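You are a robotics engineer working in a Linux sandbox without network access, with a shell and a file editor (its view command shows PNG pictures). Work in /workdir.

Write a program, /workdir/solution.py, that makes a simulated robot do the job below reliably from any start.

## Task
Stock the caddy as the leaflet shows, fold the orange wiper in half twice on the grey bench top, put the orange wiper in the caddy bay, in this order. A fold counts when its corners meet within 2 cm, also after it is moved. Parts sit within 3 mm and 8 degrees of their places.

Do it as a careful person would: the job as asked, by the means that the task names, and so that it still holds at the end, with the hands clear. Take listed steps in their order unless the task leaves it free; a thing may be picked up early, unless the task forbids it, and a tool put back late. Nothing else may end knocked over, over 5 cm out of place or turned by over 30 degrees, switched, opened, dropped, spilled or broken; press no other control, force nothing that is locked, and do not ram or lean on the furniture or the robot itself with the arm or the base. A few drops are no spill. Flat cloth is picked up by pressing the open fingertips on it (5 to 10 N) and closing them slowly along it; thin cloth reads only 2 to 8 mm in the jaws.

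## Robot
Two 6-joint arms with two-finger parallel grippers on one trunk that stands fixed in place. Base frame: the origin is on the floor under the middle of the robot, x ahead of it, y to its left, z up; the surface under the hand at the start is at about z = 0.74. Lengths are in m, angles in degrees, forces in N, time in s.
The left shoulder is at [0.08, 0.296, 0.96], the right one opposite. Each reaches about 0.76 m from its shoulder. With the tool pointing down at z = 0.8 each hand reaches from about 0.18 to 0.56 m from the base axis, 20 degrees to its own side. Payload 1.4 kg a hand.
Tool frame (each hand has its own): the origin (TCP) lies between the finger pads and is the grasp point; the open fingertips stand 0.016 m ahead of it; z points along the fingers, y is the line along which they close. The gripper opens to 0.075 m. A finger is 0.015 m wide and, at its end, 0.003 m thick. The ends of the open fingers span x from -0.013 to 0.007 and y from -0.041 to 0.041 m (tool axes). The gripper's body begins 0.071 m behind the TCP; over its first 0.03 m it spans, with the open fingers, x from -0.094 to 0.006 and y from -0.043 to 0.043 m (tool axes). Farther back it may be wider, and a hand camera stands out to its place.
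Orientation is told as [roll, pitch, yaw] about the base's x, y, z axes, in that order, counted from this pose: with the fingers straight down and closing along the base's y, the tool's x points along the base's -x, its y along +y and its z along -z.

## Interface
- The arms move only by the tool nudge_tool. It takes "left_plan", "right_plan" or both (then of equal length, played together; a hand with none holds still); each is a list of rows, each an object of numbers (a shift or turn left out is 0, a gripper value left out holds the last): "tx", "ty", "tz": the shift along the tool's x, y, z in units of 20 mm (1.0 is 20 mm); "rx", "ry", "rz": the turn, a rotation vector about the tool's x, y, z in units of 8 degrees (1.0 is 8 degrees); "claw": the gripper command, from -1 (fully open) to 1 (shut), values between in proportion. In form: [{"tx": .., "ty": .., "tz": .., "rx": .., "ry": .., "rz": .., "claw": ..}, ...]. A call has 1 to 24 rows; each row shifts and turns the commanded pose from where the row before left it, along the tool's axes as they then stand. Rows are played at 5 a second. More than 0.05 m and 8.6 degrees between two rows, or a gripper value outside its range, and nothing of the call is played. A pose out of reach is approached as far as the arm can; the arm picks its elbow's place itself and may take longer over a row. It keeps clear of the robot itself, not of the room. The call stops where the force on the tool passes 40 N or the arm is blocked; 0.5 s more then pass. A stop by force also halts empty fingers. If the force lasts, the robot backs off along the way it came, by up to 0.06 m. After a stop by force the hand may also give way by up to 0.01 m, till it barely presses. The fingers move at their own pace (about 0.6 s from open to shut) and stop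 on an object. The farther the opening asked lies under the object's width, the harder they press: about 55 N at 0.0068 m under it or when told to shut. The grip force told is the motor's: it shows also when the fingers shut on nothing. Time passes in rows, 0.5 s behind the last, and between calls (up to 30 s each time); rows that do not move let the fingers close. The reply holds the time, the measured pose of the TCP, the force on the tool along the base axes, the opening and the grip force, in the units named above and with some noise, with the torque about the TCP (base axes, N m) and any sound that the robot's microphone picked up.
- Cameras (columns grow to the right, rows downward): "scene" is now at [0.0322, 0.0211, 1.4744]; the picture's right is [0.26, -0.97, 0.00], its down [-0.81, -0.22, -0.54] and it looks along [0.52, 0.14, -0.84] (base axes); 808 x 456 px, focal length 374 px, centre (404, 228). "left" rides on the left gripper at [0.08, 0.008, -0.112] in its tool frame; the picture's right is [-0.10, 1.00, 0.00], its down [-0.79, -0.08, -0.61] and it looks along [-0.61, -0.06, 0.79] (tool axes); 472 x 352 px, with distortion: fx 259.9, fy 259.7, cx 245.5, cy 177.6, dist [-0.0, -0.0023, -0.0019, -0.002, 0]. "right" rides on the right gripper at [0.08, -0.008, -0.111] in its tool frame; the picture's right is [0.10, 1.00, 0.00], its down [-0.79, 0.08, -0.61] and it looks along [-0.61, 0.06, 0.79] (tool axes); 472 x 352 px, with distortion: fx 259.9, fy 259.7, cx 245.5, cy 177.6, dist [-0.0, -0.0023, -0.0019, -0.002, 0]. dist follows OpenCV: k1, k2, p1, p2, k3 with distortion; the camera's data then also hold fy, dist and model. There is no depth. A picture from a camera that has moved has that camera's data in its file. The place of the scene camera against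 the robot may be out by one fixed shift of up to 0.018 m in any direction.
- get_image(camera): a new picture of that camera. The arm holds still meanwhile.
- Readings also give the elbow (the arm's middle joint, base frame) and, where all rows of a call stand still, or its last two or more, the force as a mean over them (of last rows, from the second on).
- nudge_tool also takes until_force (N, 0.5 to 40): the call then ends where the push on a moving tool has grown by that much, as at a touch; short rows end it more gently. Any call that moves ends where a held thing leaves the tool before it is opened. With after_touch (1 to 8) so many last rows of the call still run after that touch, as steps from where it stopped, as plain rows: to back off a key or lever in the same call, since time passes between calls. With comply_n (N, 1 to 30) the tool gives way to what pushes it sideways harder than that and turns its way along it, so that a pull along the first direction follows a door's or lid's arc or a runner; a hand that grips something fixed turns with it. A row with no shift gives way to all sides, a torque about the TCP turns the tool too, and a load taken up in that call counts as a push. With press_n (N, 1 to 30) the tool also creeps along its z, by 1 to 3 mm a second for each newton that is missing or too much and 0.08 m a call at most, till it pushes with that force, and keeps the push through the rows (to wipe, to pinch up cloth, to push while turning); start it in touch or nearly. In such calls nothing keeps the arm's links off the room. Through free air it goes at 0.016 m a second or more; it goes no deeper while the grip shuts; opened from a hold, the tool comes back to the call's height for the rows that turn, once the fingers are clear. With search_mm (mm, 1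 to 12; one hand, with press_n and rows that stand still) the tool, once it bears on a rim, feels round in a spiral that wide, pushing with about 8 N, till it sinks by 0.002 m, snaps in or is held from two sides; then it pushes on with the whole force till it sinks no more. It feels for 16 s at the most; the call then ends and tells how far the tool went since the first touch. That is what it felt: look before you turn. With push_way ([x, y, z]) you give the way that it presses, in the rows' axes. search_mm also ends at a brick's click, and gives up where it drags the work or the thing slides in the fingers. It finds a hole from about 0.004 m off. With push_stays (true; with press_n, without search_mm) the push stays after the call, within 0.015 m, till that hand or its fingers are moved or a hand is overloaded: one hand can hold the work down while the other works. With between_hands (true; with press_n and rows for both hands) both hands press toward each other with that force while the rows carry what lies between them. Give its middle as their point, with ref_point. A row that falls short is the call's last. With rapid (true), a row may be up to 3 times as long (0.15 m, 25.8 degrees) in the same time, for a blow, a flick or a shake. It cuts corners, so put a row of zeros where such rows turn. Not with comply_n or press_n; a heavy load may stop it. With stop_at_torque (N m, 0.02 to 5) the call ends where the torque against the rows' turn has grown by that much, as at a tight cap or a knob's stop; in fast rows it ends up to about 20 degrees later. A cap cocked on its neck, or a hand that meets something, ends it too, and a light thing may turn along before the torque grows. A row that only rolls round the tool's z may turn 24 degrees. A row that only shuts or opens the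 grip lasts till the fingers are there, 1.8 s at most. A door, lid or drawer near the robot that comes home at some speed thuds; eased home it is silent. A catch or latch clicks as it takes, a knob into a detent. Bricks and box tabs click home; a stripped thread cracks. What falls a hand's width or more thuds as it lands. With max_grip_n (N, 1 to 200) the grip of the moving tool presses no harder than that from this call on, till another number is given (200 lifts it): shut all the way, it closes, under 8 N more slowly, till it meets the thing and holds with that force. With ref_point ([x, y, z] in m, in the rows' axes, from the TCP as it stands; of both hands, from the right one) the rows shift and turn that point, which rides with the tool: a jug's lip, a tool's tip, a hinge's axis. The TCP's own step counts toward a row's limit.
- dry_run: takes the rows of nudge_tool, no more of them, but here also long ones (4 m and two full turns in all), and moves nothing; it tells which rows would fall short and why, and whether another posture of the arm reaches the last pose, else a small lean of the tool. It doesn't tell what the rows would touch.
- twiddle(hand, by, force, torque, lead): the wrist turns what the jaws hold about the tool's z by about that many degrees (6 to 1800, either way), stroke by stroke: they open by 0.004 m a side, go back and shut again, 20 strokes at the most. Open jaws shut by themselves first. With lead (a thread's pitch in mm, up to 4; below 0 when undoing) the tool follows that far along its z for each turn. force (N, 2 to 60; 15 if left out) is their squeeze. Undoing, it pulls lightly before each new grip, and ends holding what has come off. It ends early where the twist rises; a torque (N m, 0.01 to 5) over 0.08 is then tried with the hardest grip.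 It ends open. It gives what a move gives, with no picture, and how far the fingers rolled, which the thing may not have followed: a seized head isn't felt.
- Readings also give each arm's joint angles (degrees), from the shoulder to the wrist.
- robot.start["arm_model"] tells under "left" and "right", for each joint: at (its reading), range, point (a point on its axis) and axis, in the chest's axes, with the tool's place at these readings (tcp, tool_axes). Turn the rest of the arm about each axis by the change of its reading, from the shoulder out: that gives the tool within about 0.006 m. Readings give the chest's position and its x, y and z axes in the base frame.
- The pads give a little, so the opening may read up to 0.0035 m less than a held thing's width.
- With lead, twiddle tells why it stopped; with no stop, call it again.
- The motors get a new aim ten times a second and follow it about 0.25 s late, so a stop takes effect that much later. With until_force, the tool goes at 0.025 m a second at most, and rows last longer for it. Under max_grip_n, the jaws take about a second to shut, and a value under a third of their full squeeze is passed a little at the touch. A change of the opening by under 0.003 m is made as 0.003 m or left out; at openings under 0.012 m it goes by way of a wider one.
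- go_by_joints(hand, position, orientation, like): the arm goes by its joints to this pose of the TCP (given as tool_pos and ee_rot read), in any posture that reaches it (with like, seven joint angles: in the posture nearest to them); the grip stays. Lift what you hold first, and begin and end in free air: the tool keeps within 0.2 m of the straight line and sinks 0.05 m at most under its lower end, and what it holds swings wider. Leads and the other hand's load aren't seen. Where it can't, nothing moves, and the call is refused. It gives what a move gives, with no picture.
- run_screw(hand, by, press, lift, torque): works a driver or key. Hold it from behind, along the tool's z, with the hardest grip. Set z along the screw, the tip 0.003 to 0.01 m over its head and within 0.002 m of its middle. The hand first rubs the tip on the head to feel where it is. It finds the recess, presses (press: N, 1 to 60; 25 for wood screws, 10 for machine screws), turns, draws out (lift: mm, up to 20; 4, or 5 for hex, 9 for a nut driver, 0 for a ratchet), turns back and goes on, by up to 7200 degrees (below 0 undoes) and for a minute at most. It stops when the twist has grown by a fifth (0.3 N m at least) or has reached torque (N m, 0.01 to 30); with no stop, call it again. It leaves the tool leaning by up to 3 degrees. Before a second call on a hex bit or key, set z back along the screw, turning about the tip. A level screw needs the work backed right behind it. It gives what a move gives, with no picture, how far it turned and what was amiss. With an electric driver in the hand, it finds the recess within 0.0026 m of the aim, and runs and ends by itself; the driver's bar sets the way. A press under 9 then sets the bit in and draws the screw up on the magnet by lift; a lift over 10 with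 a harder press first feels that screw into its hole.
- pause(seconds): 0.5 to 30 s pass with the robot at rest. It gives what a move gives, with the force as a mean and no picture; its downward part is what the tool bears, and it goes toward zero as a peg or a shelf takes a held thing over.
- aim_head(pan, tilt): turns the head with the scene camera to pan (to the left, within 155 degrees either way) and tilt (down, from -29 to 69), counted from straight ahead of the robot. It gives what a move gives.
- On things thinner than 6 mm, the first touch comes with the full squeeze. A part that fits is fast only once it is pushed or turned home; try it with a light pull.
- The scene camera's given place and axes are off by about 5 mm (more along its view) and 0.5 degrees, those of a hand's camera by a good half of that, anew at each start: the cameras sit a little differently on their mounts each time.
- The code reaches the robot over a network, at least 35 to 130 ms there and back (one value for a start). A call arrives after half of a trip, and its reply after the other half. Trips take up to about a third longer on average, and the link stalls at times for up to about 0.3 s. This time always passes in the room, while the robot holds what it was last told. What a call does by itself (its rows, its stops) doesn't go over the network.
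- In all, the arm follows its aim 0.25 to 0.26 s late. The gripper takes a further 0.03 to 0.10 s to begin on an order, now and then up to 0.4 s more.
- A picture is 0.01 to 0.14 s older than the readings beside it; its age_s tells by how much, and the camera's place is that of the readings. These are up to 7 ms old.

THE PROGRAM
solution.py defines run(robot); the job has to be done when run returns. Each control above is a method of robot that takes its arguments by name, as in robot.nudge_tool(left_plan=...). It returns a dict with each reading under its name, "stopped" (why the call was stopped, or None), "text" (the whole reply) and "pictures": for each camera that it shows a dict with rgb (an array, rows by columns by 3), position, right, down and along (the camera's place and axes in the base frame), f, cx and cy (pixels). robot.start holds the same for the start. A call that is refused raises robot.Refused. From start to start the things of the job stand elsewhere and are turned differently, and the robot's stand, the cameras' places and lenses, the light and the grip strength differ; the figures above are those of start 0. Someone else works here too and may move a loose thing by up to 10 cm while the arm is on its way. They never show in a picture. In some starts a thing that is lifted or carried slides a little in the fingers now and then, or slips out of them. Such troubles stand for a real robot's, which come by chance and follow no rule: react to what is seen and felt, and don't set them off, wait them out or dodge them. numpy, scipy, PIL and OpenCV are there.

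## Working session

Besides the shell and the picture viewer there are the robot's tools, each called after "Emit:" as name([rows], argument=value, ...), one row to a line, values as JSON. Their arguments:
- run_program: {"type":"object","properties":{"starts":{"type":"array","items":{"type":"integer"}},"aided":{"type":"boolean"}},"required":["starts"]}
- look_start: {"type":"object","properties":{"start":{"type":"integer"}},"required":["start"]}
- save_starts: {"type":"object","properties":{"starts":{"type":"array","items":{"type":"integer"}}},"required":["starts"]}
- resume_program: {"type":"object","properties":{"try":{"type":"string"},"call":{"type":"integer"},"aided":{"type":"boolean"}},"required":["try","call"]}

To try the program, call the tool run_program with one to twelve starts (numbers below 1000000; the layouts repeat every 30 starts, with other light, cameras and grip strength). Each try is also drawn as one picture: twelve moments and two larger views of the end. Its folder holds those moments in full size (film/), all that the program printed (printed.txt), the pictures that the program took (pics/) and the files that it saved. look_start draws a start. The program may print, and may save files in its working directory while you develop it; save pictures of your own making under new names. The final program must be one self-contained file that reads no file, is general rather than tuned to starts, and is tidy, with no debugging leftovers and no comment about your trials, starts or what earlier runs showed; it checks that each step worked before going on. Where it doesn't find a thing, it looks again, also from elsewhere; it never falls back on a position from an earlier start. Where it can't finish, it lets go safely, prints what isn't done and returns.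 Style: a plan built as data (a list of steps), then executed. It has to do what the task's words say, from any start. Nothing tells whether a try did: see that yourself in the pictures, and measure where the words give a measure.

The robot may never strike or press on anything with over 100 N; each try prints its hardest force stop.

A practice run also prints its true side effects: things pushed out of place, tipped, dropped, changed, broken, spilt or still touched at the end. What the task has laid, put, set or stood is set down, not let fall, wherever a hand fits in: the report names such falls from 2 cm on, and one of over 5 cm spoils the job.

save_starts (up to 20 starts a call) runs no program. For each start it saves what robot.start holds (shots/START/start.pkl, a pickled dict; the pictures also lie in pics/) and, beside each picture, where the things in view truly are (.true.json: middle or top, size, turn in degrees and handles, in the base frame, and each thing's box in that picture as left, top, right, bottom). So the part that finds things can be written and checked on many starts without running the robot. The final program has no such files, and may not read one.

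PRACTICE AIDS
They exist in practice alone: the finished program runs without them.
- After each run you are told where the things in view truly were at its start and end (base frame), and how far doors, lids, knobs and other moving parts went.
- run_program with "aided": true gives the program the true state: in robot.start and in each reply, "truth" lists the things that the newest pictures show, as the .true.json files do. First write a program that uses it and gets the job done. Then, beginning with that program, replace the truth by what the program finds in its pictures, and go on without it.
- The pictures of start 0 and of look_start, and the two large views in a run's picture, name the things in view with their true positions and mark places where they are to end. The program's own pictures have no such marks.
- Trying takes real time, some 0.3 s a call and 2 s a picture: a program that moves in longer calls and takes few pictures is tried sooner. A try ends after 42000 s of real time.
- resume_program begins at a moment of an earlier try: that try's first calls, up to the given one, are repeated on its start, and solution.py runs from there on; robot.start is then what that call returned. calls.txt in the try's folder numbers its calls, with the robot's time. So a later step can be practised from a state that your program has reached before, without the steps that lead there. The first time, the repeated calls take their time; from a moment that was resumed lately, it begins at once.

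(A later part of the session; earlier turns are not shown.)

View /workdir/view/v.png

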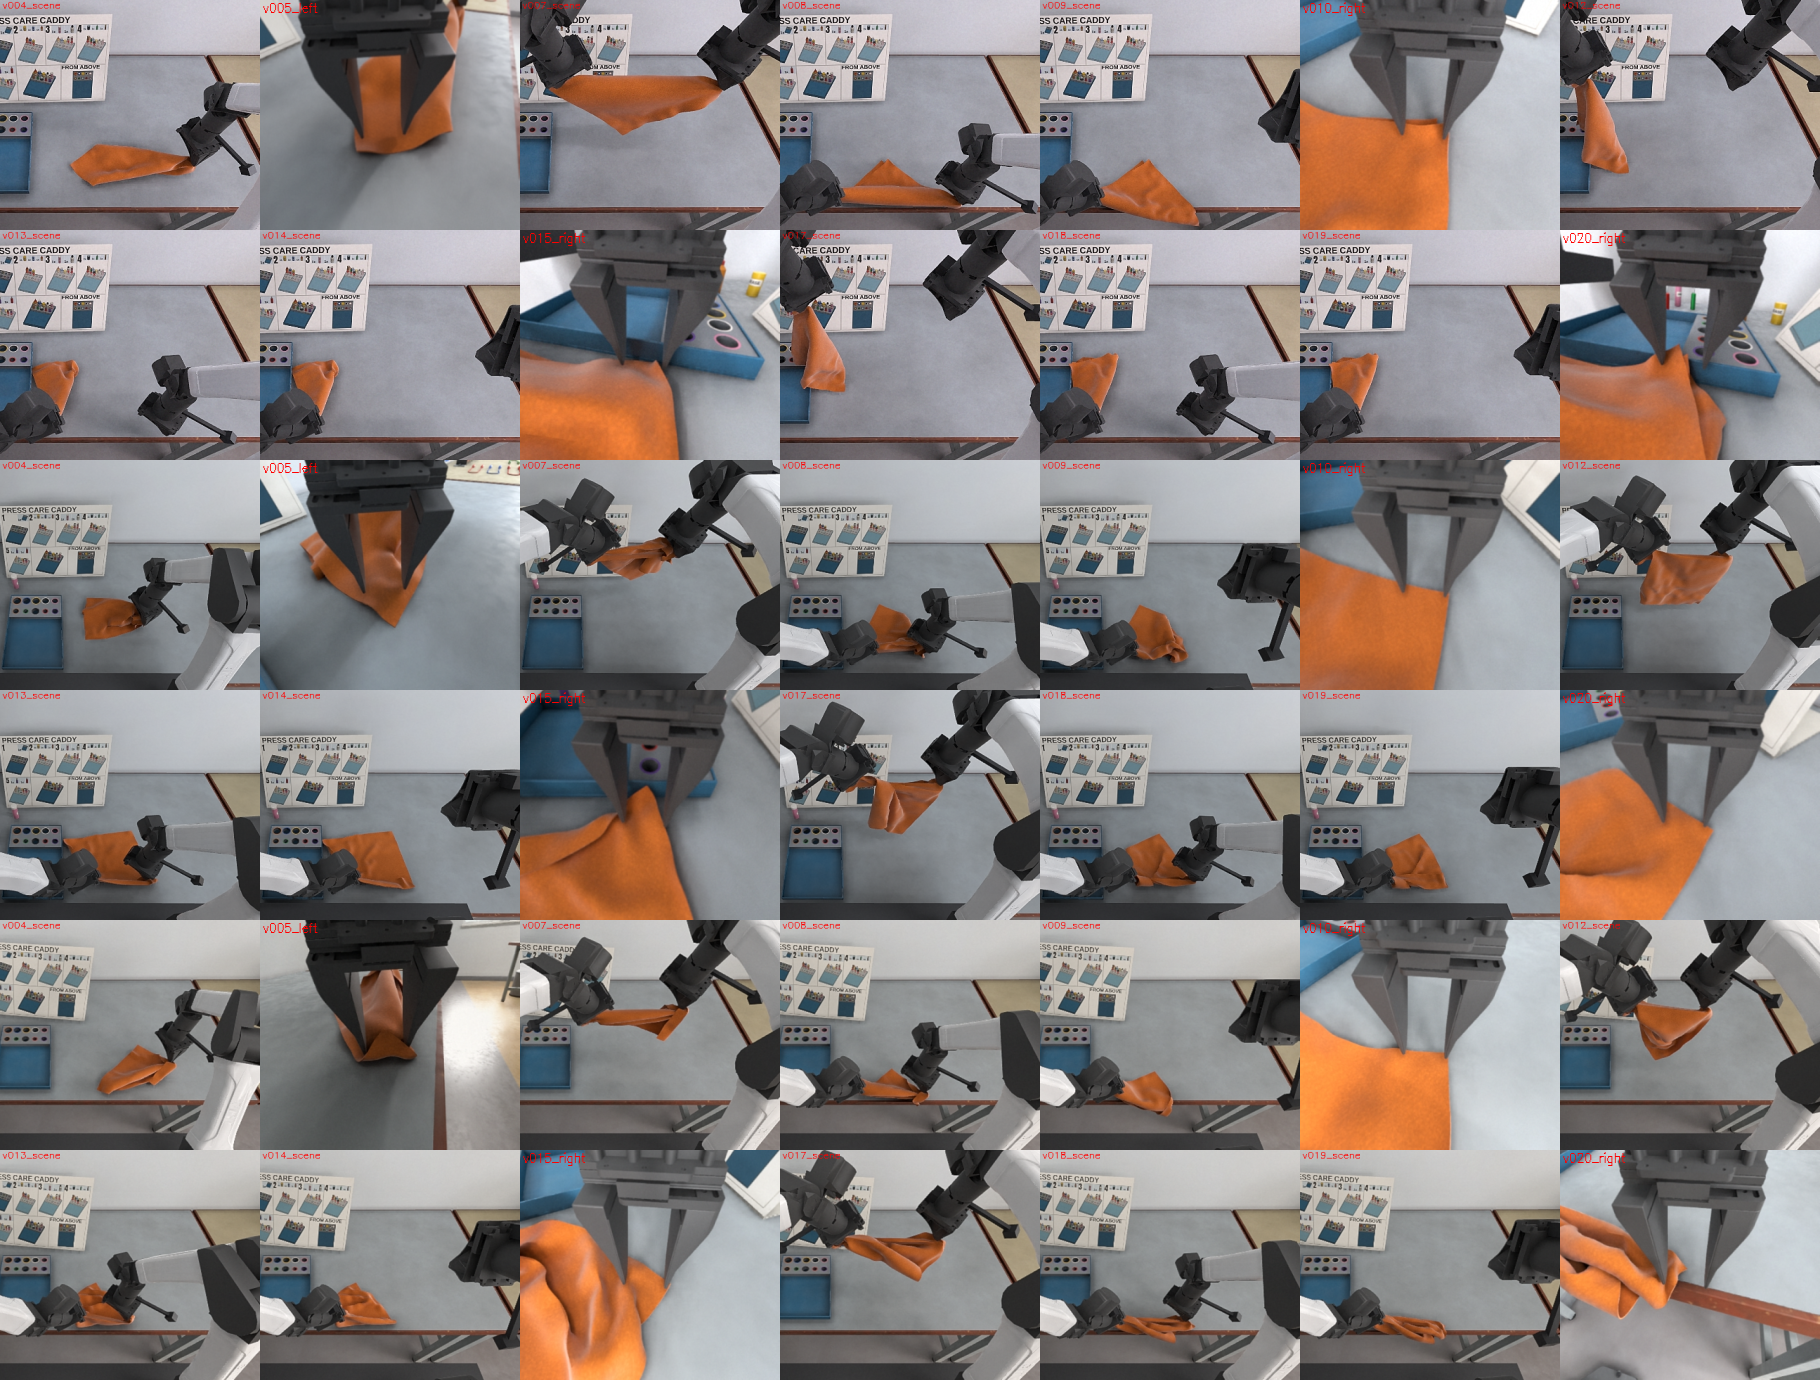

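```bash
cd /workdir; ls dev dev/src; wc -l dev/src/*.py dev/c3.py
```

```text
dev:
build.py
c1.py
c2.py
c3.py
cal.pkl
calcache.pkl
cu.py
dbg.py
e1.py
e2.py
e3.py
explore.py
fit1.py
fit2.py
geo0.py
hand0.py
kin.py
lib.py
mont.py
mv.py
parts0.py
parts1.py
src
tips0.py
trk.py
tu.py

dev/src:
00_head.py
10_arm.py
20_view.py
25_things.py
30_deck.py
35_parts.py
60_wiper.py
  101 dev/src/00_head.py
  249 dev/src/10_arm.py
  102 dev/src/20_view.py
  131 dev/src/25_things.py
  276 dev/src/30_deck.py
  201 dev/src/35_parts.py
  149 dev/src/60_wiper.py
   39 dev/c3.py
 1248 total
```

```bash
cd /workdir/dev; cat src/00_head.py src/10_arm.py
```

```text
"""Stock the press care caddy, fold the orange wiper twice and lay it in the caddy's bay.

Lengths are in metres and angles in degrees unless a name says otherwise. A pose is a
4 x 4 matrix in the base frame. The arms' readings are some degrees off, so the program
first fits their errors to pictures of the caddy's deck and then works in corrected poses.
"""

from dataclasses import dataclass, field
from functools import cached_property
from itertools import product

import cv2
import numpy as np
from scipy import ndimage
from scipy.optimize import least_squares
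from scipy.spatial.transform import Rotation

BENCH_Z = 0.74
UP = np.array([0.0, 0.0, 1.0])


class Trouble(Exception):
    """A step could not be done."""


# ---------------------------------------------------------------- poses


def pose_of(point, axes=np.eye(3)):
    pose = np.eye(4)
    pose[:3, :3], pose[:3, 3] = axes, point
    return pose


def small_motion(six):
    """The pose given by a shift and a rotation vector in radians."""
    return pose_of(six[:3], Rotation.from_rotvec(six[3:6]).as_matrix())


def six_of(pose):
    return np.r_[pose[:3, 3], Rotation.from_matrix(pose[:3, :3]).as_rotvec()]


def between(start, end):
    """The end pose as seen from the start pose."""
    return np.linalg.solve(start, end)


def carry(pose, points):
    return np.asarray(points) @ pose[:3, :3].T + pose[:3, 3]


def shifted(pose, by):
    return pose_of(pose[:3, 3] + by, pose[:3, :3])


def blend(start, end, share):
    turn = Rotation.from_matrix(start[:3, :3].T @ end[:3, :3]).as_rotvec()
    axes = start[:3, :3] @ Rotation.from_rotvec(turn * share).as_matrix()
    return pose_of(start[:3, 3] + share * (end[:3, 3] - start[:3, 3]), axes)


def gap(start, end):
    """Distance and angle between two poses."""
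    six = six_of(between(start, end))
    return np.linalg.norm(six[:3]), np.degrees(np.linalg.norm(six[3:]))


def unit(vector):
    vector = np.asarray(vector, float)
    return vector / np.maximum(np.linalg.norm(vector, axis=-1, keepdims=True), 1e-12)


def level(heading):
    """The level unit vector with this heading."""
    angle = np.radians(heading)
    return np.stack([np.cos(angle), np.sin(angle), 0 * angle], -1)


def heading_of(vector):
    return np.degrees(np.arctan2(vector[..., 1], vector[..., 0]))


def wrapped(angle):
    return (angle + 180) % 360 - 180


def at_height(point, z):
    return np.array([point[0], point[1], z])


def tool_axes(heading, lean, roll=0.0):
    """Axes of a tool whose fingers lean from straight down toward a heading."""
    angles = np.stack(np.broadcast_arrays(roll, -np.asarray(lean), heading), -1)
    return Rotation.from_euler("xyz", angles, degrees=True).as_matrix() * [-1, 1, -1]


def tool_pose(point, heading, lean, roll=0.0):
    return pose_of(point, tool_axes(heading, lean, roll))


# ---------------------------------------------------------------- the arms

SIDE = {"left": 1.0, "right": -1.0}
SHOULDER_OUT, UPPER_ARM, FOREARM, WRIST, HAND, TCP_ASIDE = 0.02, 0.264, 0.2522, 0.074, 0.1666, 0.044
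FOREARM_BEND = np.radians(13.76)
JOINT_RANGE = np.array([[-148, 173], [-88, 118], [2, 175], [-88, 88], [2, 178], [-118, 118]], float)
FULL_OPENING = 0.075
CAMERA_PLACE = np.array([0.08, 0.0, -0.112])
# A finger from its tip up: z, the x of its sloping edge, its thickness.
FINGER_SHAPE = [(0.014, -0.010, 0.003), (0.005, -0.018, 0.004), (-0.005, -0.027, 0.005), (-0.015, -0.036, 0.007),
                (-0.027, -0.047, 0.012), (-0.040, -0.060, 0.017), (-0.057, -0.090, 0.023)]


def arm_root(hand):
    return np.array([0.06, 0.3 * SIDE[hand], 0.96])


def solve_arm(hand, points, axes):
    """Joint angles for tool points and axes, and the length that the arm has to spare."""
    side = SIDE[hand]
    tool_x, tool_z = axes[..., :, 0], axes[..., :, 2]
    wrist = points - TCP_ASIDE * tool_x - HAND * tool_z - arm_root(hand)
    swing = heading_of(wrist)
    out, across = level(swing), level(swing + 90)
    pitch = np.arctan2((tool_z * out).sum(-1), tool_z[..., 2] + 0 * swing) % (2 * np.pi)
    far = (wrist * out).sum(-1) - WRIST * np.sin(pitch) - SHOULDER_OUT
    high = wrist[..., 2] - WRIST * np.cos(pitch)
    span = np.hypot(far, high)
    bend = np.arccos(np.clip((span**2 - UPPER_ARM**2 - FOREARM**2) / (2 * UPPER_ARM * FOREARM), -1, 1))
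    shoulder = np.arctan2(far, high) - np.arctan2(FOREARM * np.sin(bend), UPPER_ARM + FOREARM * np.cos(bend))
    elbow = bend + FOREARM_BEND
    rest_x = np.cos(pitch)[..., None] * out - np.sin(pitch)[..., None] * UP
    twist = np.arctan2((np.cross(rest_x, tool_x) * tool_z).sum(-1), (rest_x * tool_x).sum(-1))
    sideways = np.pi / 2 + side * np.arcsin(np.clip((tool_z * across).sum(-1), -1, 1))
    angles = [-side * np.radians(swing), shoulder, elbow, pitch - shoulder - elbow, sideways, -side * twist]
    return np.degrees(np.stack(angles, -1)), UPPER_ARM + FOREARM - span


def in_reach(hand, points, axes, spare=0.012, room=4.0):
    angles, left_over = solve_arm(hand, points, axes)
    inside = (angles > JOINT_RANGE[:, 0] + room) & (angles < JOINT_RANGE[:, 1] - room)
    return inside.all(-1) & (left_over > spare)


def joints_at(hand, pose):
    return solve_arm(hand, pose[:3, 3], pose[:3, :3])[0]


def arm_chain(hand, angles):
    """The shoulder, elbow and two wrist points at these joint angles, and the tool's pose."""
    side = SIDE[hand]
    shoulder, elbow, wrist, sideways, twist = np.radians(angles[1:])
    out, across = level(-side * angles[0]), level(90 - side * angles[0])

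    def along(angle):
        return np.sin(angle) * out + np.cos(angle) * UP

    pitch = shoulder + elbow + wrist
    links = [arm_root(hand) + SHOULDER_OUT * out, UPPER_ARM * along(shoulder),
             FOREARM * along(shoulder + elbow - FOREARM_BEND), WRIST * along(pitch)]
    points = np.cumsum(links, 0)
    tool_z = np.sin(sideways) * along(pitch) - side * np.cos(sideways) * across
    rest_x = along(pitch + np.pi / 2)
    tool_x = np.cos(twist) * rest_x - side * np.sin(twist) * np.cross(tool_z, rest_x)
    axes = np.stack([tool_x, np.cross(tool_z, tool_x), tool_z], 1)
    return points, pose_of(points[3] + HAND * tool_z + TCP_ASIDE * tool_x, axes)


def hand_balls(hand, opening):
    """Balls that fill the hand, in the tool's frame: rows of x, y, z and radius."""
    balls = []
    for z, far_x, thick in FINGER_SHAPE:
        for x in np.linspace(0.007 - thick / 2, far_x + thick / 2, 2 + int((0.007 - far_x) / 0.014)):
            balls += [(x, side * (opening + thick) / 2, z, thick / 2) for side in (-1, 1)]
    balls += [(x, y, -0.076, 0.014) for x in (-0.082, -0.044, -0.006) for y in (-0.034, -0.011, 0.011, 0.034)]
    balls += [(-TCP_ASIDE, 0, z, 0.032) for z in (-0.11, -0.14, -0.17)]
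    balls += [(x, 0.004 * SIDE[hand], -0.118, 0.008) for x in (0.005, 0.025, 0.045, 0.06)]
    return np.array(balls + [(0.084, 0.008 * SIDE[hand], -0.117, 0.019)])


def lowest_of(pose):
    """The height of the open hand's lowest point."""
    balls = hand_balls("left", FULL_OPENING)
    return (carry(pose, balls[:, :3])[:, 2] - balls[:, 3]).min()


def reading_error(hand, read, errors):
    """The motion that takes a pose as read to the real one.

    errors[:6] are joint offsets; errors[6:8] tell how far shoulder and wrist sag for each
    metre that their loads stand out.
    """
    angles = joints_at(hand, read)
    points, nominal = arm_chain(hand, angles)
    out = (points - points[0]) @ level(-SIDE[hand] * angles[0])
    offsets = errors[:6].copy()
    offsets[1] += errors[6] * (out[1] + out[2] + out[3]) / 3
    offsets[3] += errors[7] * (out[3] - out[2])
    return arm_chain(hand, angles + offsets)[1] @ np.linalg.inv(nominal)


@dataclass
class Arm:
    """What is known of one arm: readings, last command, fitted errors."""

    hand: str
    errors: np.ndarray = field(default_factory=lambda: np.zeros(8))
    camera_error: np.ndarray = field(default_factory=lambda: np.eye(4))
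    read: np.ndarray = None
    command: np.ndarray = None
    force: np.ndarray = None
    opening: float = FULL_OPENING

    def take(self, reply):
        roll, pitch, yaw = reply[f"{self.hand}_ee_rot"]
        self.read = tool_pose(reply[f"{self.hand}_tool_pos"], yaw, -pitch, roll)
        self.force = np.array(reply.get(f"{self.hand}_mean force", reply[f"{self.hand}_contact_force"]))
        self.opening = reply[f"{self.hand}_opening"]

    def real(self, read):
        return reading_error(self.hand, read, self.errors) @ read

    def as_read(self, real):
        read = real
        for _ in range(3):
            read = np.linalg.solve(reading_error(self.hand, read, self.errors), real)
        return read

    @property
    def pose(self):
        return self.real(self.read)

    @property
    def point(self):
        return self.pose[:3, 3]


def claw_for(opening):
    return float(np.clip(1 - 2 * opening / FULL_OPENING, -1, 1))


def row_between(start, end):
    six = six_of(between(start, end))
    values = np.r_[six[:3] / 0.02, np.degrees(six[3:]) / 8]
    return dict(zip(("tx", "ty", "tz", "rx", "ry", "rz"), values.tolist()))


class Rig:
    """The robot, moved and read in corrected poses."""

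    def __init__(self, robot):
        self.robot = robot
        self.arms = {hand: Arm(hand) for hand in SIDE}
        self.scene_error = np.eye(4)
        self.take(robot.start)
        for arm in self.arms.values():
            arm.command = arm.read

    def take(self, reply):
        for arm in self.arms.values():
            arm.take(reply)
        return reply

    def play(self, ways, step=0.04, opening=None, rest=0, **options):
        """Command hands through equally many poses as read; tells why it stopped, if it did."""
        commands = {hand: [self.arms[hand].command] for hand in ways}
        for goals in zip(*ways.values()):
            starts = [commands[hand][-1] for hand in ways]
            gaps = np.array([gap(start, goal) for start, goal in zip(starts, goals)])
            count = max(1, int(np.ceil((gaps / [step, min(8.0, 400 * step)]).max() - 1e-6)))
            for hand, start, goal in zip(ways, starts, goals):
                commands[hand] += [blend(start, goal, (k + 1) / count) for k in range(count)]
        plans = {}
        for hand, poses in commands.items():
            poses += poses[-1:] * rest
            plans[hand] = [row_between(*pair) for pair in zip(poses, poses[1:])]
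            if opening is not None:
                plans[hand][0]["claw"] = claw_for(opening)
        total = len(next(iter(plans.values())))
        for part in np.array_split(np.arange(total), -(-total // 24)):
            rows = {f"{hand}_plan": [plan[k] for k in part] for hand, plan in plans.items()}
            reply = self.take(self.robot.nudge_tool(**rows, **options))
            for hand in ways:
                arm = self.arms[hand]
                arm.command = commands[hand][part[-1] + 1]
                dbg_move(self, hand, reply, options)  #dbg
                if reply["stopped"] or "press_n" in options or gap(arm.command, arm.read)[0] > 0.02:
                    arm.command = arm.read
            if reply["stopped"]:
                return reply["stopped"]
        return None

    def move(self, hand, *poses, **options):
        return self.move_together({hand: poses}, **options)

    def move_together(self, ways, **options):
        return self.play({hand: [self.arms[hand].as_read(pose) for pose in way] for hand, way in ways.items()},
                         **options)

    def push(self, hand, by, **options):
        """Shift the command, so that whatever the hand trails it by is kept."""
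        return self.play({hand: [shifted(self.arms[hand].command, by)]}, **options)

    def settle(self, hand, pose, within=0.001, tries=4):
        """Lead the command past a pose until friction lets the hand come to it."""
        arm = self.arms[hand]
        goal = arm.as_read(pose)
        for _ in range(tries):
            distance, angle = gap(arm.read, goal)
            if distance < within and angle < 0.7:
                break
            self.play({hand: [arm.command @ between(arm.read, goal)]})

    def set_jaws(self, hand, opening, **options):
        self.push(hand, 0, opening=opening, **options)
        return self.arms[hand].opening

    def squeeze(self, hand, openings, force):
        """Close the fingers through these openings while they press straight down."""
        arm = self.arms[hand]
        rows = {f"{hand}_plan": [{"claw": claw_for(opening)} for opening in openings]}
        reply = self.take(self.robot.nudge_tool(**rows, press_n=force, push_way=(-arm.read[2, :3]).tolist()))
        dbg_move(self, hand, reply, {})  #dbg
        arm.command = arm.read

    def swing(self, goals, **options):
        """Take hands to poses by turning their joints evenly, never sinking below both ends."""
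        ways = {}
        for hand, goal in goals.items():
            arm = self.arms[hand]
            ends = arm.command, arm.as_read(goal)
            start, end = (joints_at(hand, pose) for pose in ends)
            way = [arm_chain(hand, start + share * (end - start))[1] for share in (0.25, 0.5, 0.75)]
            floor = min(map(lowest_of, ends))
            ways[hand] = [shifted(pose, UP * max(0, floor - lowest_of(pose))) for pose in way] + [ends[1]]
        return self.play(ways, **options)

    def look(self, camera):
        view = View(self.robot.get_image(camera=camera)["pictures"][camera])
        if camera == "scene":
            view.pose = view.given @ self.scene_error
        else:
            arm = self.arms[camera]
            view.read, view.tool, view.opening = arm.read, arm.pose, arm.opening
            view.pose = reading_error(camera, arm.read, arm.errors) @ view.given @ arm.camera_error
        dbg_view(self, camera, view)  #dbg
        return view
```

```bash
cd /workdir/dev; cat src/20_view.py src/25_things.py src/30_deck.py
```

```text
# ---------------------------------------------------------------- pictures


class View:
    """A picture without lens distortion, and the pose of its camera."""

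    def __init__(self, picture):
        self.focal = np.array([picture["f"], picture.get("fy", picture["f"])])
        self.centre = np.array([picture["cx"], picture["cy"]])
        self.rgb = picture["rgb"].astype(np.float32)
        if "dist" in picture:
            matrix = np.r_[np.c_[np.diag(self.focal), self.centre], [UP]]
            maps = cv2.initUndistortRectifyMap(matrix, np.asarray(picture["dist"], float), None, matrix,
                                               self.rgb.shape[1::-1], cv2.CV_32FC1)
            self.rgb = cv2.remap(self.rgb, *maps, cv2.INTER_LINEAR, borderMode=cv2.BORDER_REPLICATE)
        axes = np.stack([picture["right"], picture["down"], picture["along"]], 1)
        self.given = self.pose = pose_of(picture["position"], Rotation.from_matrix(axes).as_matrix())
        self.read = self.tool = self.opening = None

    @property
    def eye(self):
        return self.pose[:3, 3]

    @cached_property
    def smooth(self):
        return blurred(self.rgb, 0.7)

    def project(self, points, pose=None):
        pose = self.pose if pose is None else pose
        local = (np.asarray(points) - pose[:3, 3]) @ pose[:3, :3]
        return local[..., :2] / np.maximum(local[..., 2:], 1e-3) * self.focal + self.centre

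    def rays(self, pixels):
        flat = (np.asarray(pixels, float) - self.centre) / self.focal
        return unit(np.concatenate([flat, np.ones_like(flat[..., :1])], -1) @ self.pose[:3, :3].T)

    def on_plane(self, pixels, z):
        rays = self.rays(pixels)
        return self.eye + rays * (z - self.eye[2]) / np.minimum(rays[..., 2:], -1e-3)

    def inside(self, pixels, border=2):
        return ((pixels >= border) & (pixels < np.array(self.rgb.shape[1::-1]) - 1 - border)).all(-1)

    def sample(self, pixels, image=None):
        image = self.rgb if image is None else image
        places = pixels.reshape(-1, pixels.shape[-2], 2).astype(np.float32)
        values = cv2.remap(image, places, None, cv2.INTER_LINEAR, borderMode=cv2.BORDER_REPLICATE)
        return values.reshape(pixels.shape[:-1] + image.shape[2:])


class Chart:
    """A level grid of cells; rows run along the base's x, columns along its y."""

    def __init__(self, low, high, cell):
        self.low, self.cell = np.array(low[:2], float), cell
        self.shape = tuple(np.ceil((np.array(high[:2]) - self.low) / cell).astype(int) + 1)

    def points(self, z):
        places = self.place(np.moveaxis(np.indices(self.shape), 0, -1))
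        return np.concatenate([places, np.full(self.shape + (1,), z)], -1)

    def place(self, cells):
        return self.low + np.asarray(cells) * self.cell

    def cells(self, points):
        return (np.asarray(points)[..., :2] - self.low) / self.cell

    def read(self, values, points, outside=0.0):
        cells = np.moveaxis(self.cells(points), -1, 0)
        return ndimage.map_coordinates(values.astype(float), cells, order=1, cval=outside)


def blurred(image, sigma):
    return cv2.GaussianBlur(image.astype(np.float32), (0, 0), sigma)


def tint(rgb):
    """Colour without brightness."""
    logs = np.log(np.asarray(rgb, np.float32) + 20)
    return logs - logs.mean(-1, keepdims=True)


def largest_patch(mask):
    labels, count = ndimage.label(mask)
    return labels == 1 + np.argmax(np.bincount(labels.ravel())[1:]) if count else mask


def peaks(scores, places):
    """Where each row of scores is highest, between the evenly spaced places; how high; if inside."""
    best = np.clip(scores.argmax(1), 1, len(places) - 2)
    before, top, after = (scores[np.arange(len(best)), best + k] for k in (-1, 0, 1))
    share = np.clip((before - after) / np.minimum(2 * (before - 2 * top + after), -1e-6), -1, 1)
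    return places[best] + share * (places[1] - places[0]), top, (top >= before) & (top >= after)


def image_normals(view, points, tangents, pose=None):
    """Pixels of points on a curve and the curve's unit normals in the picture."""
    pixels = view.project(points, pose)
    along = view.project(points + 1e-4 * tangents, pose) - pixels
    return pixels, unit(np.stack([along[..., 1], -along[..., 0]], -1))


# ---------------------------------------------------------------- the caddy and its parts

CADDY_HALF = np.array([0.15, 0.10])
DECK_Z = BENCH_Z + 0.024
BAY_Z = BENCH_Z + 0.004
BAY_MIDDLE, BAY_HALF = np.array([-0.05, 0.0, 0.0]), 0.096

# How the parts' paints look beside a bench top of (128, 128, 128).
PAINTS = {
    "orange": (175, 90, 25), "blue": (40, 75, 160), "yellow": (180, 140, 20), "white": (195, 188, 180),
    "pink": (185, 90, 125), "brown": (125, 72, 38), "green": (18, 100, 35), "black": (35, 34, 34),
    "red": (145, 22, 22), "purple": (85, 40, 125), "gold": (165, 125, 35), "beige": (165, 145, 115),
    "lens": (140, 160, 170),
}


@dataclass(frozen=True)
class Kind:
    """A part as the leaflet shows it: the step it goes in at, its socket and its shape.

    The shape lists height, radius (both in mm) and the paint of the band that ends there,
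    from the foot up; the body's straight side is its first band after the foot's taper.
    """

    name: str
    step: int
    row: int
    column: int
    ring: float
    shape: tuple
    label: tuple = (0, 0)

    @property
    def socket(self):
        """The socket's mouth in the caddy's frame."""
        return np.array([(0.121, 0.072)[self.row], 0.037 * (2 - self.column), DECK_Z])

    @cached_property
    def heights(self):
        return np.array([band[0] for band in self.shape]) / 1000

    @cached_property
    def radii(self):
        return np.array([band[1] for band in self.shape]) / 1000

    @property
    def paint(self):
        return self.shape[2][2]

    @property
    def radius(self):
        return self.radii[2]

    @property
    def length(self):
        return self.heights[-1]

    def radius_at(self, heights):
        return np.interp(heights, self.heights, self.radii)


def body(paint, radius, height):
    return (0, radius - 2.5, None), (4, radius, paint), (height, radius, paint)


def brush(handle, bristles):
    return body(handle, 9, 49) + ((55, 6.5, handle), (63, 6.2, None), (81, 7.5, bristles), (82, 6.5, bristles),
                                  (82, 0, bristles))


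def gauge(paint):
    return body(paint, 7, 45) + ((48, 4.5, paint), (48, 2.4, paint), (65, 2.4, None), (65, 0, None))


KINDS = [
    Kind("oil bottle", 2, 0, 0, 0.0168, body("orange", 14, 52) + (
        (61, 7.5, "orange"), (69, 7.5, "red"), (71, 3, "red"), (88, 1.2, "red"), (88, 0, "red")), (22, 43)),
    Kind("spirit bottle", 2, 0, 1, 0.0158, body("blue", 13, 54) + (
        (62, 7.5, "blue"), (75, 7.5, "white"), (75, 0, "white")), (22, 43)),
    Kind("grease pot", 2, 0, 2, 0.0158, body("yellow", 13, 39) + (
        (39, 13.5, "yellow"), (49, 13.5, "yellow"), (49, 0, "yellow")), (19, 37)),
    Kind("polish bottle", 3, 0, 3, 0.0147, body("white", 12, 49) + (
        (56, 7.5, "white"), (69, 7.5, "black"), (69, 0, "black")), (24, 40)),
    Kind("swab tube", 3, 0, 4, 0.0127, body("pink", 10, 70) + (
        (70, 10.5, "pink"), (80, 10.5, "white"), (80, 0, "white")), (28, 55)),
    Kind("brass brush", 4, 1, 0, 0.0117, brush("brown", "gold")),
    Kind("go gauge", 4, 1, 1, 0.0097, gauge("green")),
    Kind("loupe", 4, 1, 2, 0.0137, body("black", 11, 42) + ((42, 9.5, "black"), (42, 0, "lens"))),
    Kind("no-go gauge", 5, 1, 3, 0.0097, gauge("red")),
    Kind("bristle brush", 5, 1, 4, 0.0118, brush("purple", "beige")),
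]


@dataclass
class Part:
    """Where a part is: the middle of its foot and the unit vector toward its top."""

    kind: Kind
    foot: np.ndarray
    axis: np.ndarray = field(default_factory=UP.copy)
    seated: bool = False

    @property
    def middle(self):
        return self.foot + self.axis * self.kind.length / 2

    @property
    def tilt(self):
        return np.degrees(np.arccos(np.clip(self.axis[2], -1, 1)))

    def moved(self, motion):
        return Part(self.kind, carry(motion, self.foot), motion[:3, :3] @ self.axis)

    def distance(self, points):
        """How far points lie outside the part."""
        offsets = points - self.foot
        along = offsets @ self.axis
        aside = np.sqrt(np.maximum((offsets**2).sum(-1) - along**2, 0))
        kind = self.kind
        wide = kind.radii > kind.radius - 0.001
        stages = (kind.radii.max(), kind.heights[wide].max() + 0.003), (kind.radii[4:].max(), kind.length)
        gaps = [(aside - radius, np.maximum(along - top, -along)) for radius, top in stages]
        return np.min([np.minimum(np.maximum(a, b), 0) + np.hypot(np.maximum(a, 0), np.maximum(b, 0))
                       for a, b in gaps], 0)


def caddy_pose(x, y, heading):
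    """The caddy's frame: on the floor under its middle, x toward the deck."""
    return pose_of([x, y, 0], Rotation.from_euler("z", heading, degrees=True).as_matrix())


# ---------------------------------------------------------------- finding the caddy

BENCH_CHART = Chart((0.10, -0.62), (0.90, 0.62), 0.002)


def bench_colour(view):
    """The colour of the bare bench, which takes up most of the middle of the work area."""
    pixels = view.project(Chart((0.35, -0.35), (0.65, 0.35), 0.01).points(BENCH_Z))
    colours = view.sample(pixels)[view.inside(pixels)]
    tints = tint(colours)
    plain = np.linalg.norm(tints - np.median(tints, 0), axis=1) < 0.08
    return np.median(colours[plain], 0)


def blueness(view):
    tints = tint(view.rgb) - tint(bench_colour(view))
    return tints @ np.float32([-0.8, 0.2, 0.6])


def caddy_outline(caddy, eye):
    """Points along the caddy's outline as seen from the eye, and outward directions."""
    points, outward = [], []
    for axis in (0, 1):
        for sign in (-1, 1):
            local = np.zeros((30, 3))
            local[:, axis] = sign * CADDY_HALF[axis]
            local[:, 1 - axis] = np.linspace(-0.9, 0.9, 30) * CADDY_HALF[1 - axis]
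            side, normal = carry(caddy, local), sign * caddy[:3, axis]
            side[:, 2] = np.where((eye - side) @ normal > 0, BENCH_Z, DECK_Z)
            points.append(side)
            outward.append(np.tile(normal, (30, 1)))
    return np.concatenate(points), np.concatenate(outward)


def outline_marks(view, caddy, blue, reach):
    """Where the caddy's outline is seen: points in its frame, their pixels and normals."""
    points, outward = caddy_outline(caddy, view.eye)
    pixels, normals = image_normals(view, points, np.cross(UP, outward))
    normals *= np.sign(((view.project(points + 1e-3 * outward) - pixels) * normals).sum(1, keepdims=True))
    steps = np.arange(-reach, reach + 0.1, 0.5)
    inner, outer = (view.sample(pixels[:, None] + (steps + aside)[:, None] * normals[:, None], blue)
                    for aside in (-0.75, 0.75))
    offsets, strength, found = peaks(inner - outer, steps)
    found &= strength > 0.04
    return carry(np.linalg.inv(caddy), points[found]), (pixels + offsets[:, None] * normals)[found], normals[found]


def find_caddy(view):
    """The caddy's pose from a scene picture, or None."""
    blue = blueness(view)
    pixels = view.project(BENCH_CHART.points(BAY_Z))
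    mask = (view.sample(pixels, blurred(blue, 1.0)) > 0.2) & view.inside(pixels)
    bay = largest_patch(ndimage.binary_opening(mask, np.ones((15, 15))))
    if bay.sum() * BENCH_CHART.cell**2 < 0.025:
        return None
    middle, _, heading = cv2.minAreaRect(BENCH_CHART.place(np.argwhere(bay)).astype(np.float32))
    heading = (heading + 45) % 90 - 45
    guess = np.r_[middle - BAY_MIDDLE[0] * level(heading)[:2], heading]
    for reach in (8, 5, 3, 2):
        points, seen, normals = outline_marks(view, caddy_pose(*guess), blue, reach)
        if len(points) < 50:
            return None
        guess = least_squares(lambda v: ((view.project(carry(caddy_pose(*v), points)) - seen) * normals).sum(1),
                              guess, loss="cauchy", f_scale=reach / 4, x_scale=[0.01, 0.01, 1]).x
    return caddy_pose(*guess)


def ring_samples(count):
    """Points round the deck's coloured rings in the caddy's frame, outward directions, hues."""
    rings = [kind for kind in KINDS if kind.paint not in ("white", "black")]
    around = level(np.arange(count) * 360 / count)
    points = np.concatenate([kind.socket + kind.ring * around for kind in rings])
    return points, np.tile(around, (len(rings), 1)), np.repeat([PAINTS[kind.paint] for kind in rings], count, 0)


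def search_deck(view, camera, reach):
    """A rough pose of the camera in the caddy's frame, from a guess that may be far off."""
    points, _, colours = ring_samples(16)
    tints = tint(blurred(view.rgb, 1.0))
    ridges = blurred(tints, 1.0) - blurred(tints, 4.0)
    border = 4 * reach
    maps = {colour: np.pad(np.clip(ridges @ unit(tint(colour)).astype(np.float32), -0.03, 0.08), border)
            for colour in set(map(tuple, colours))}
    sight = carry(np.linalg.inv(camera), points.mean(0))
    best = (-np.inf, camera, None)
    for turn in np.radians(np.arange(-9, 10, 3)):
        for nearer in (-0.04, 0.0, 0.04):
            trial = camera @ small_motion(np.r_[sight * nearer, unit(sight) * turn])
            pixels = np.round(view.project(points, trial)).astype(int)
            votes = np.zeros((2 * reach + 1,) * 2, np.float32)
            for colour, (u, v) in zip(colours, np.maximum(pixels + border - reach, 0)):
                window = maps[tuple(colour)][v:v + 2 * reach + 1, u:u + 2 * reach + 1]
                if window.shape == votes.shape:
                    votes += window
            if votes.max() > best[0]:
                v, u = np.unravel_index(votes.argmax(), votes.shape)
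                best = (votes.max(), trial, pixels + [u - reach, v - reach])
    _, camera, pixels = best
    fit = least_squares(lambda six: np.r_[(view.project(points, camera @ small_motion(six)) - pixels).ravel(),
                                          six[:3] / 0.002], np.zeros(6))
    return camera @ small_motion(fit.x)


def ring_marks(view, camera, points, outward, colours, reach):
    """The middle of each ring's coloured line, looked for across where it is expected."""
    pixels, normals = image_normals(view, points, np.cross(UP, outward), camera)
    half_width = np.abs(((view.project(points + 0.0014 * outward, camera) - pixels) * normals).sum(1))
    steps = np.arange(-reach, reach + 0.1, 0.5)
    hues = unit(colours - colours.mean(1, keepdims=True))

    def strength(aside):
        places = pixels[:, None] + (steps + aside[:, None])[..., None] * normals[:, None]
        return (view.sample(places) * hues[:, None]).sum(-1)

    line = sum(strength(k * half_width / 2) for k in (-1, 0, 1)) / 3
    flanks = strength(-half_width - 1.8), strength(half_width + 1.8)
    offsets, height, found = peaks(line - sum(flanks) / 2, steps)
    nearest = np.abs(steps - offsets[:, None]).argmin(1)
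    uneven = np.abs(flanks[0] - flanks[1])[np.arange(len(nearest)), nearest]
    found &= (height > 5) & (uneven < 0.9 * height) & view.inside(pixels, 6)
    return pixels + offsets[:, None] * normals, normals, found


@dataclass
class Sighting:
    """A camera's pose in the caddy's frame, and the covariance of its six errors."""

    view: View
    camera: np.ndarray
    spread: np.ndarray
    marks: int

    @property
    def caddy(self):
        return self.view.pose @ np.linalg.inv(self.camera)


def sight_deck(view, caddy, search=0, hidden=None):
    """Fit the deck's rings to a hand camera's picture; None if too little of them is seen."""
    camera = between(caddy, view.pose)
    if search:
        camera = search_deck(view, camera, search)
    points, outward, colours = ring_samples(32)
    if hidden is not None:
        free = ~hidden(view.project(points, camera))
        points, outward, colours = points[free], outward[free], colours[free]
    trust = np.repeat([1 / 0.05, 1 / 0.2], 3)
    six = np.zeros(6)
    for reach in (5, 4, 3, 2, 1.5):
        if len(points) < 30:
            return None
        seen, normals, found = ring_marks(view, camera @ small_motion(six), points, outward, colours, reach)

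        def misses(trial):
            pixels = view.project(points[found], camera @ small_motion(trial))
            return np.r_[((pixels - seen[found]) * normals[found]).sum(1), trial * trust]

        fit = least_squares(misses, six, loss="cauchy", f_scale=reach / 4)
        six = fit.x
    marks = int((np.abs(fit.fun[:-6]) < 0.7).sum())
    if marks < 30:
        return None
    return Sighting(view, camera @ small_motion(six), np.linalg.inv(fit.jac.T @ fit.jac), marks)


# ---------------------------------------------------------------- calibration

FINGERTIPS = np.array([[0.005, -0.0385, 0.015], [0.005, 0.0385, 0.015]])


def seen_fingertips(views):
    """Pixels of the open fingertips: they stay dark while all else changes between pictures."""
    view = views[0]
    grey = np.sort([each.rgb.mean(-1) for each in views], 0)[-2]
    tips = []
    for guess in view.project(carry(view.read, FINGERTIPS), view.given):
        corner = np.round(guess).astype(int) - (22, 25)
        window = cv2.resize(grey[corner[1]:corner[1] + 55, corner[0]:corner[0] + 45], None, fx=4, fy=4)
        dark, bright = np.percentile(window, [3, 50])
        rows, columns = np.nonzero(largest_patch(window < dark + 0.45 * (bright - dark)))
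        end = rows < rows.min() + 10
        tip = corner + (np.array([columns[end].mean(), rows.min()]) + 0.5) / 4 - 0.5
        tips.append(tip if np.linalg.norm(tip - guess) < 20 else guess)
    return np.array(tips)


def fit_arms(rig, sightings, caddy):
    """Fit both arms' errors and the caddy's pose to sightings of the deck; returns that pose."""
    usual = np.r_[np.zeros(6), 0.5, 3.7, np.zeros(6)]
    spread = np.r_[1, 1, 1, 1.5, 2.5, 4, 1.0, 1.5, [0.003] * 3, [np.radians(0.35)] * 3]
    wobble = np.diag(np.repeat([0.0006, np.radians(0.12)], 3) ** 2)
    weights = {hand: [np.linalg.inv(np.linalg.cholesky(each.spread + wobble)) for each in group]
               for hand, group in sightings.items()}
    tips = {hand: seen_fingertips([each.view for each in group]) for hand, group in sightings.items()}
    dbg_save('tips', tips=tips)  #dbg

    def unpack(values):
        errors = dict(zip(sightings, usual + values[3:].reshape(-1, len(usual)) * spread))
        return caddy @ caddy_pose(*(values[:3] * [0.012, 0.012, 0.5])), errors

    def misses(values):
        place, errors = unpack(values)
        terms = [values]
        for hand, group in sightings.items():
            mount = small_motion(errors[hand][8:])
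            for each, weight in zip(group, weights[hand]):
                camera = reading_error(hand, each.view.read, errors[hand]) @ each.view.given @ mount
                terms.append(weight @ six_of(between(place @ each.camera, camera)))
            view = group[0].view
            pixels = view.project(carry(view.read, FINGERTIPS), view.given @ mount)
            terms.append((pixels - tips[hand]).ravel() / 0.8)
        return np.concatenate(terms)

    fit = least_squares(misses, np.zeros(3 + len(usual) * len(sightings)), loss="soft_l1", f_scale=2.0, max_nfev=20)
    place, errors = unpack(fit.x)
    dbg('cal', np.sqrt(np.mean(fit.fun**2)), place[:2, 3], {h: np.r_[e[:8], e[8:11] * 1e3, np.degrees(e[11:])] for h, e in errors.items()})  #dbg
    for hand, values in errors.items():
        rig.arms[hand].errors, rig.arms[hand].camera_error = values[:8], small_motion(values[8:])
    return place


def fit_scene_camera(view, caddy, seen_caddy):
    """The correction that makes the scene camera see the caddy where the hands found it."""
    points, seen, normals = outline_marks(view, seen_caddy, blueness(view), 2)
    points = carry(caddy, points)
    spread = np.repeat([0.009, np.radians(0.3)], 3)

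    def misses(values):
        pixels = view.project(points, view.given @ small_motion(values * spread))
        return np.r_[((pixels - seen) * normals).sum(1) / 1.5, values]

    return small_motion(least_squares(misses, np.zeros(6), loss="soft_l1").x * spread)


def deck_viewpoints(hand, caddy, count=7):
    """Varied tool poses, clear of all on the bench, from which the hand's camera sees the deck."""
    deck = carry(caddy, [0.096, 0.0, DECK_Z])
    straight = heading_of(deck - arm_root(hand))
    poses = []
    for aside, lean, roll in product(range(-40, 41, 20), range(0, 46, 15), (-15, 0, 15)):
        axes = tool_axes(straight + aside, lean, roll)
        for distance in np.arange(0.18, 0.40, 0.02):
            pose = pose_of(deck - distance * unit(axes @ [-0.36, 0.0, 0.93]) - axes @ CAMERA_PLACE, axes)
            wrist = arm_chain(hand, joints_at(hand, pose))[0][2]
            if (lowest_of(pose) > BENCH_Z + 0.115 and wrist[1] < caddy[1, 3] + 0.28
                    and in_reach(hand, pose[:3, 3], axes, spare=0.02)):
                poses.append(pose)
                break
    angles = np.array([joints_at(hand, pose) for pose in poses])
    apart = np.linalg.norm(angles[:, None] - angles, axis=-1)
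    chosen = [apart.sum(1).argmin()]
    while len(chosen) < min(count, len(poses)):
        chosen.append(apart[chosen].min(0).argmax())
    return [poses[k] for k in sorted(chosen, key=lambda k: angles[k, 5])]


def park_pose(hand):
    return tool_pose([0.28, 0.29 * SIDE[hand], 1.14], 0, 55)


def calibrate(rig, caddy):
    """Show the deck to both hands' cameras and fit the arms; returns the caddy's pose."""
    sightings = {}
    for hand in SIDE:
        sightings[hand] = []
        for pose in deck_viewpoints(hand, caddy):
            rig.swing({hand: pose})
            sighting = sight_deck(rig.look(hand), caddy, search=50)
            if sighting and sighting.marks > 100:
                sightings[hand].append(sighting)
        rig.swing({hand: park_pose(hand)})
        if len(sightings[hand]) < 4:
            raise Trouble(f"the {hand} hand's camera does not find the caddy's deck")
    return fit_arms(rig, sightings, caddy)
```

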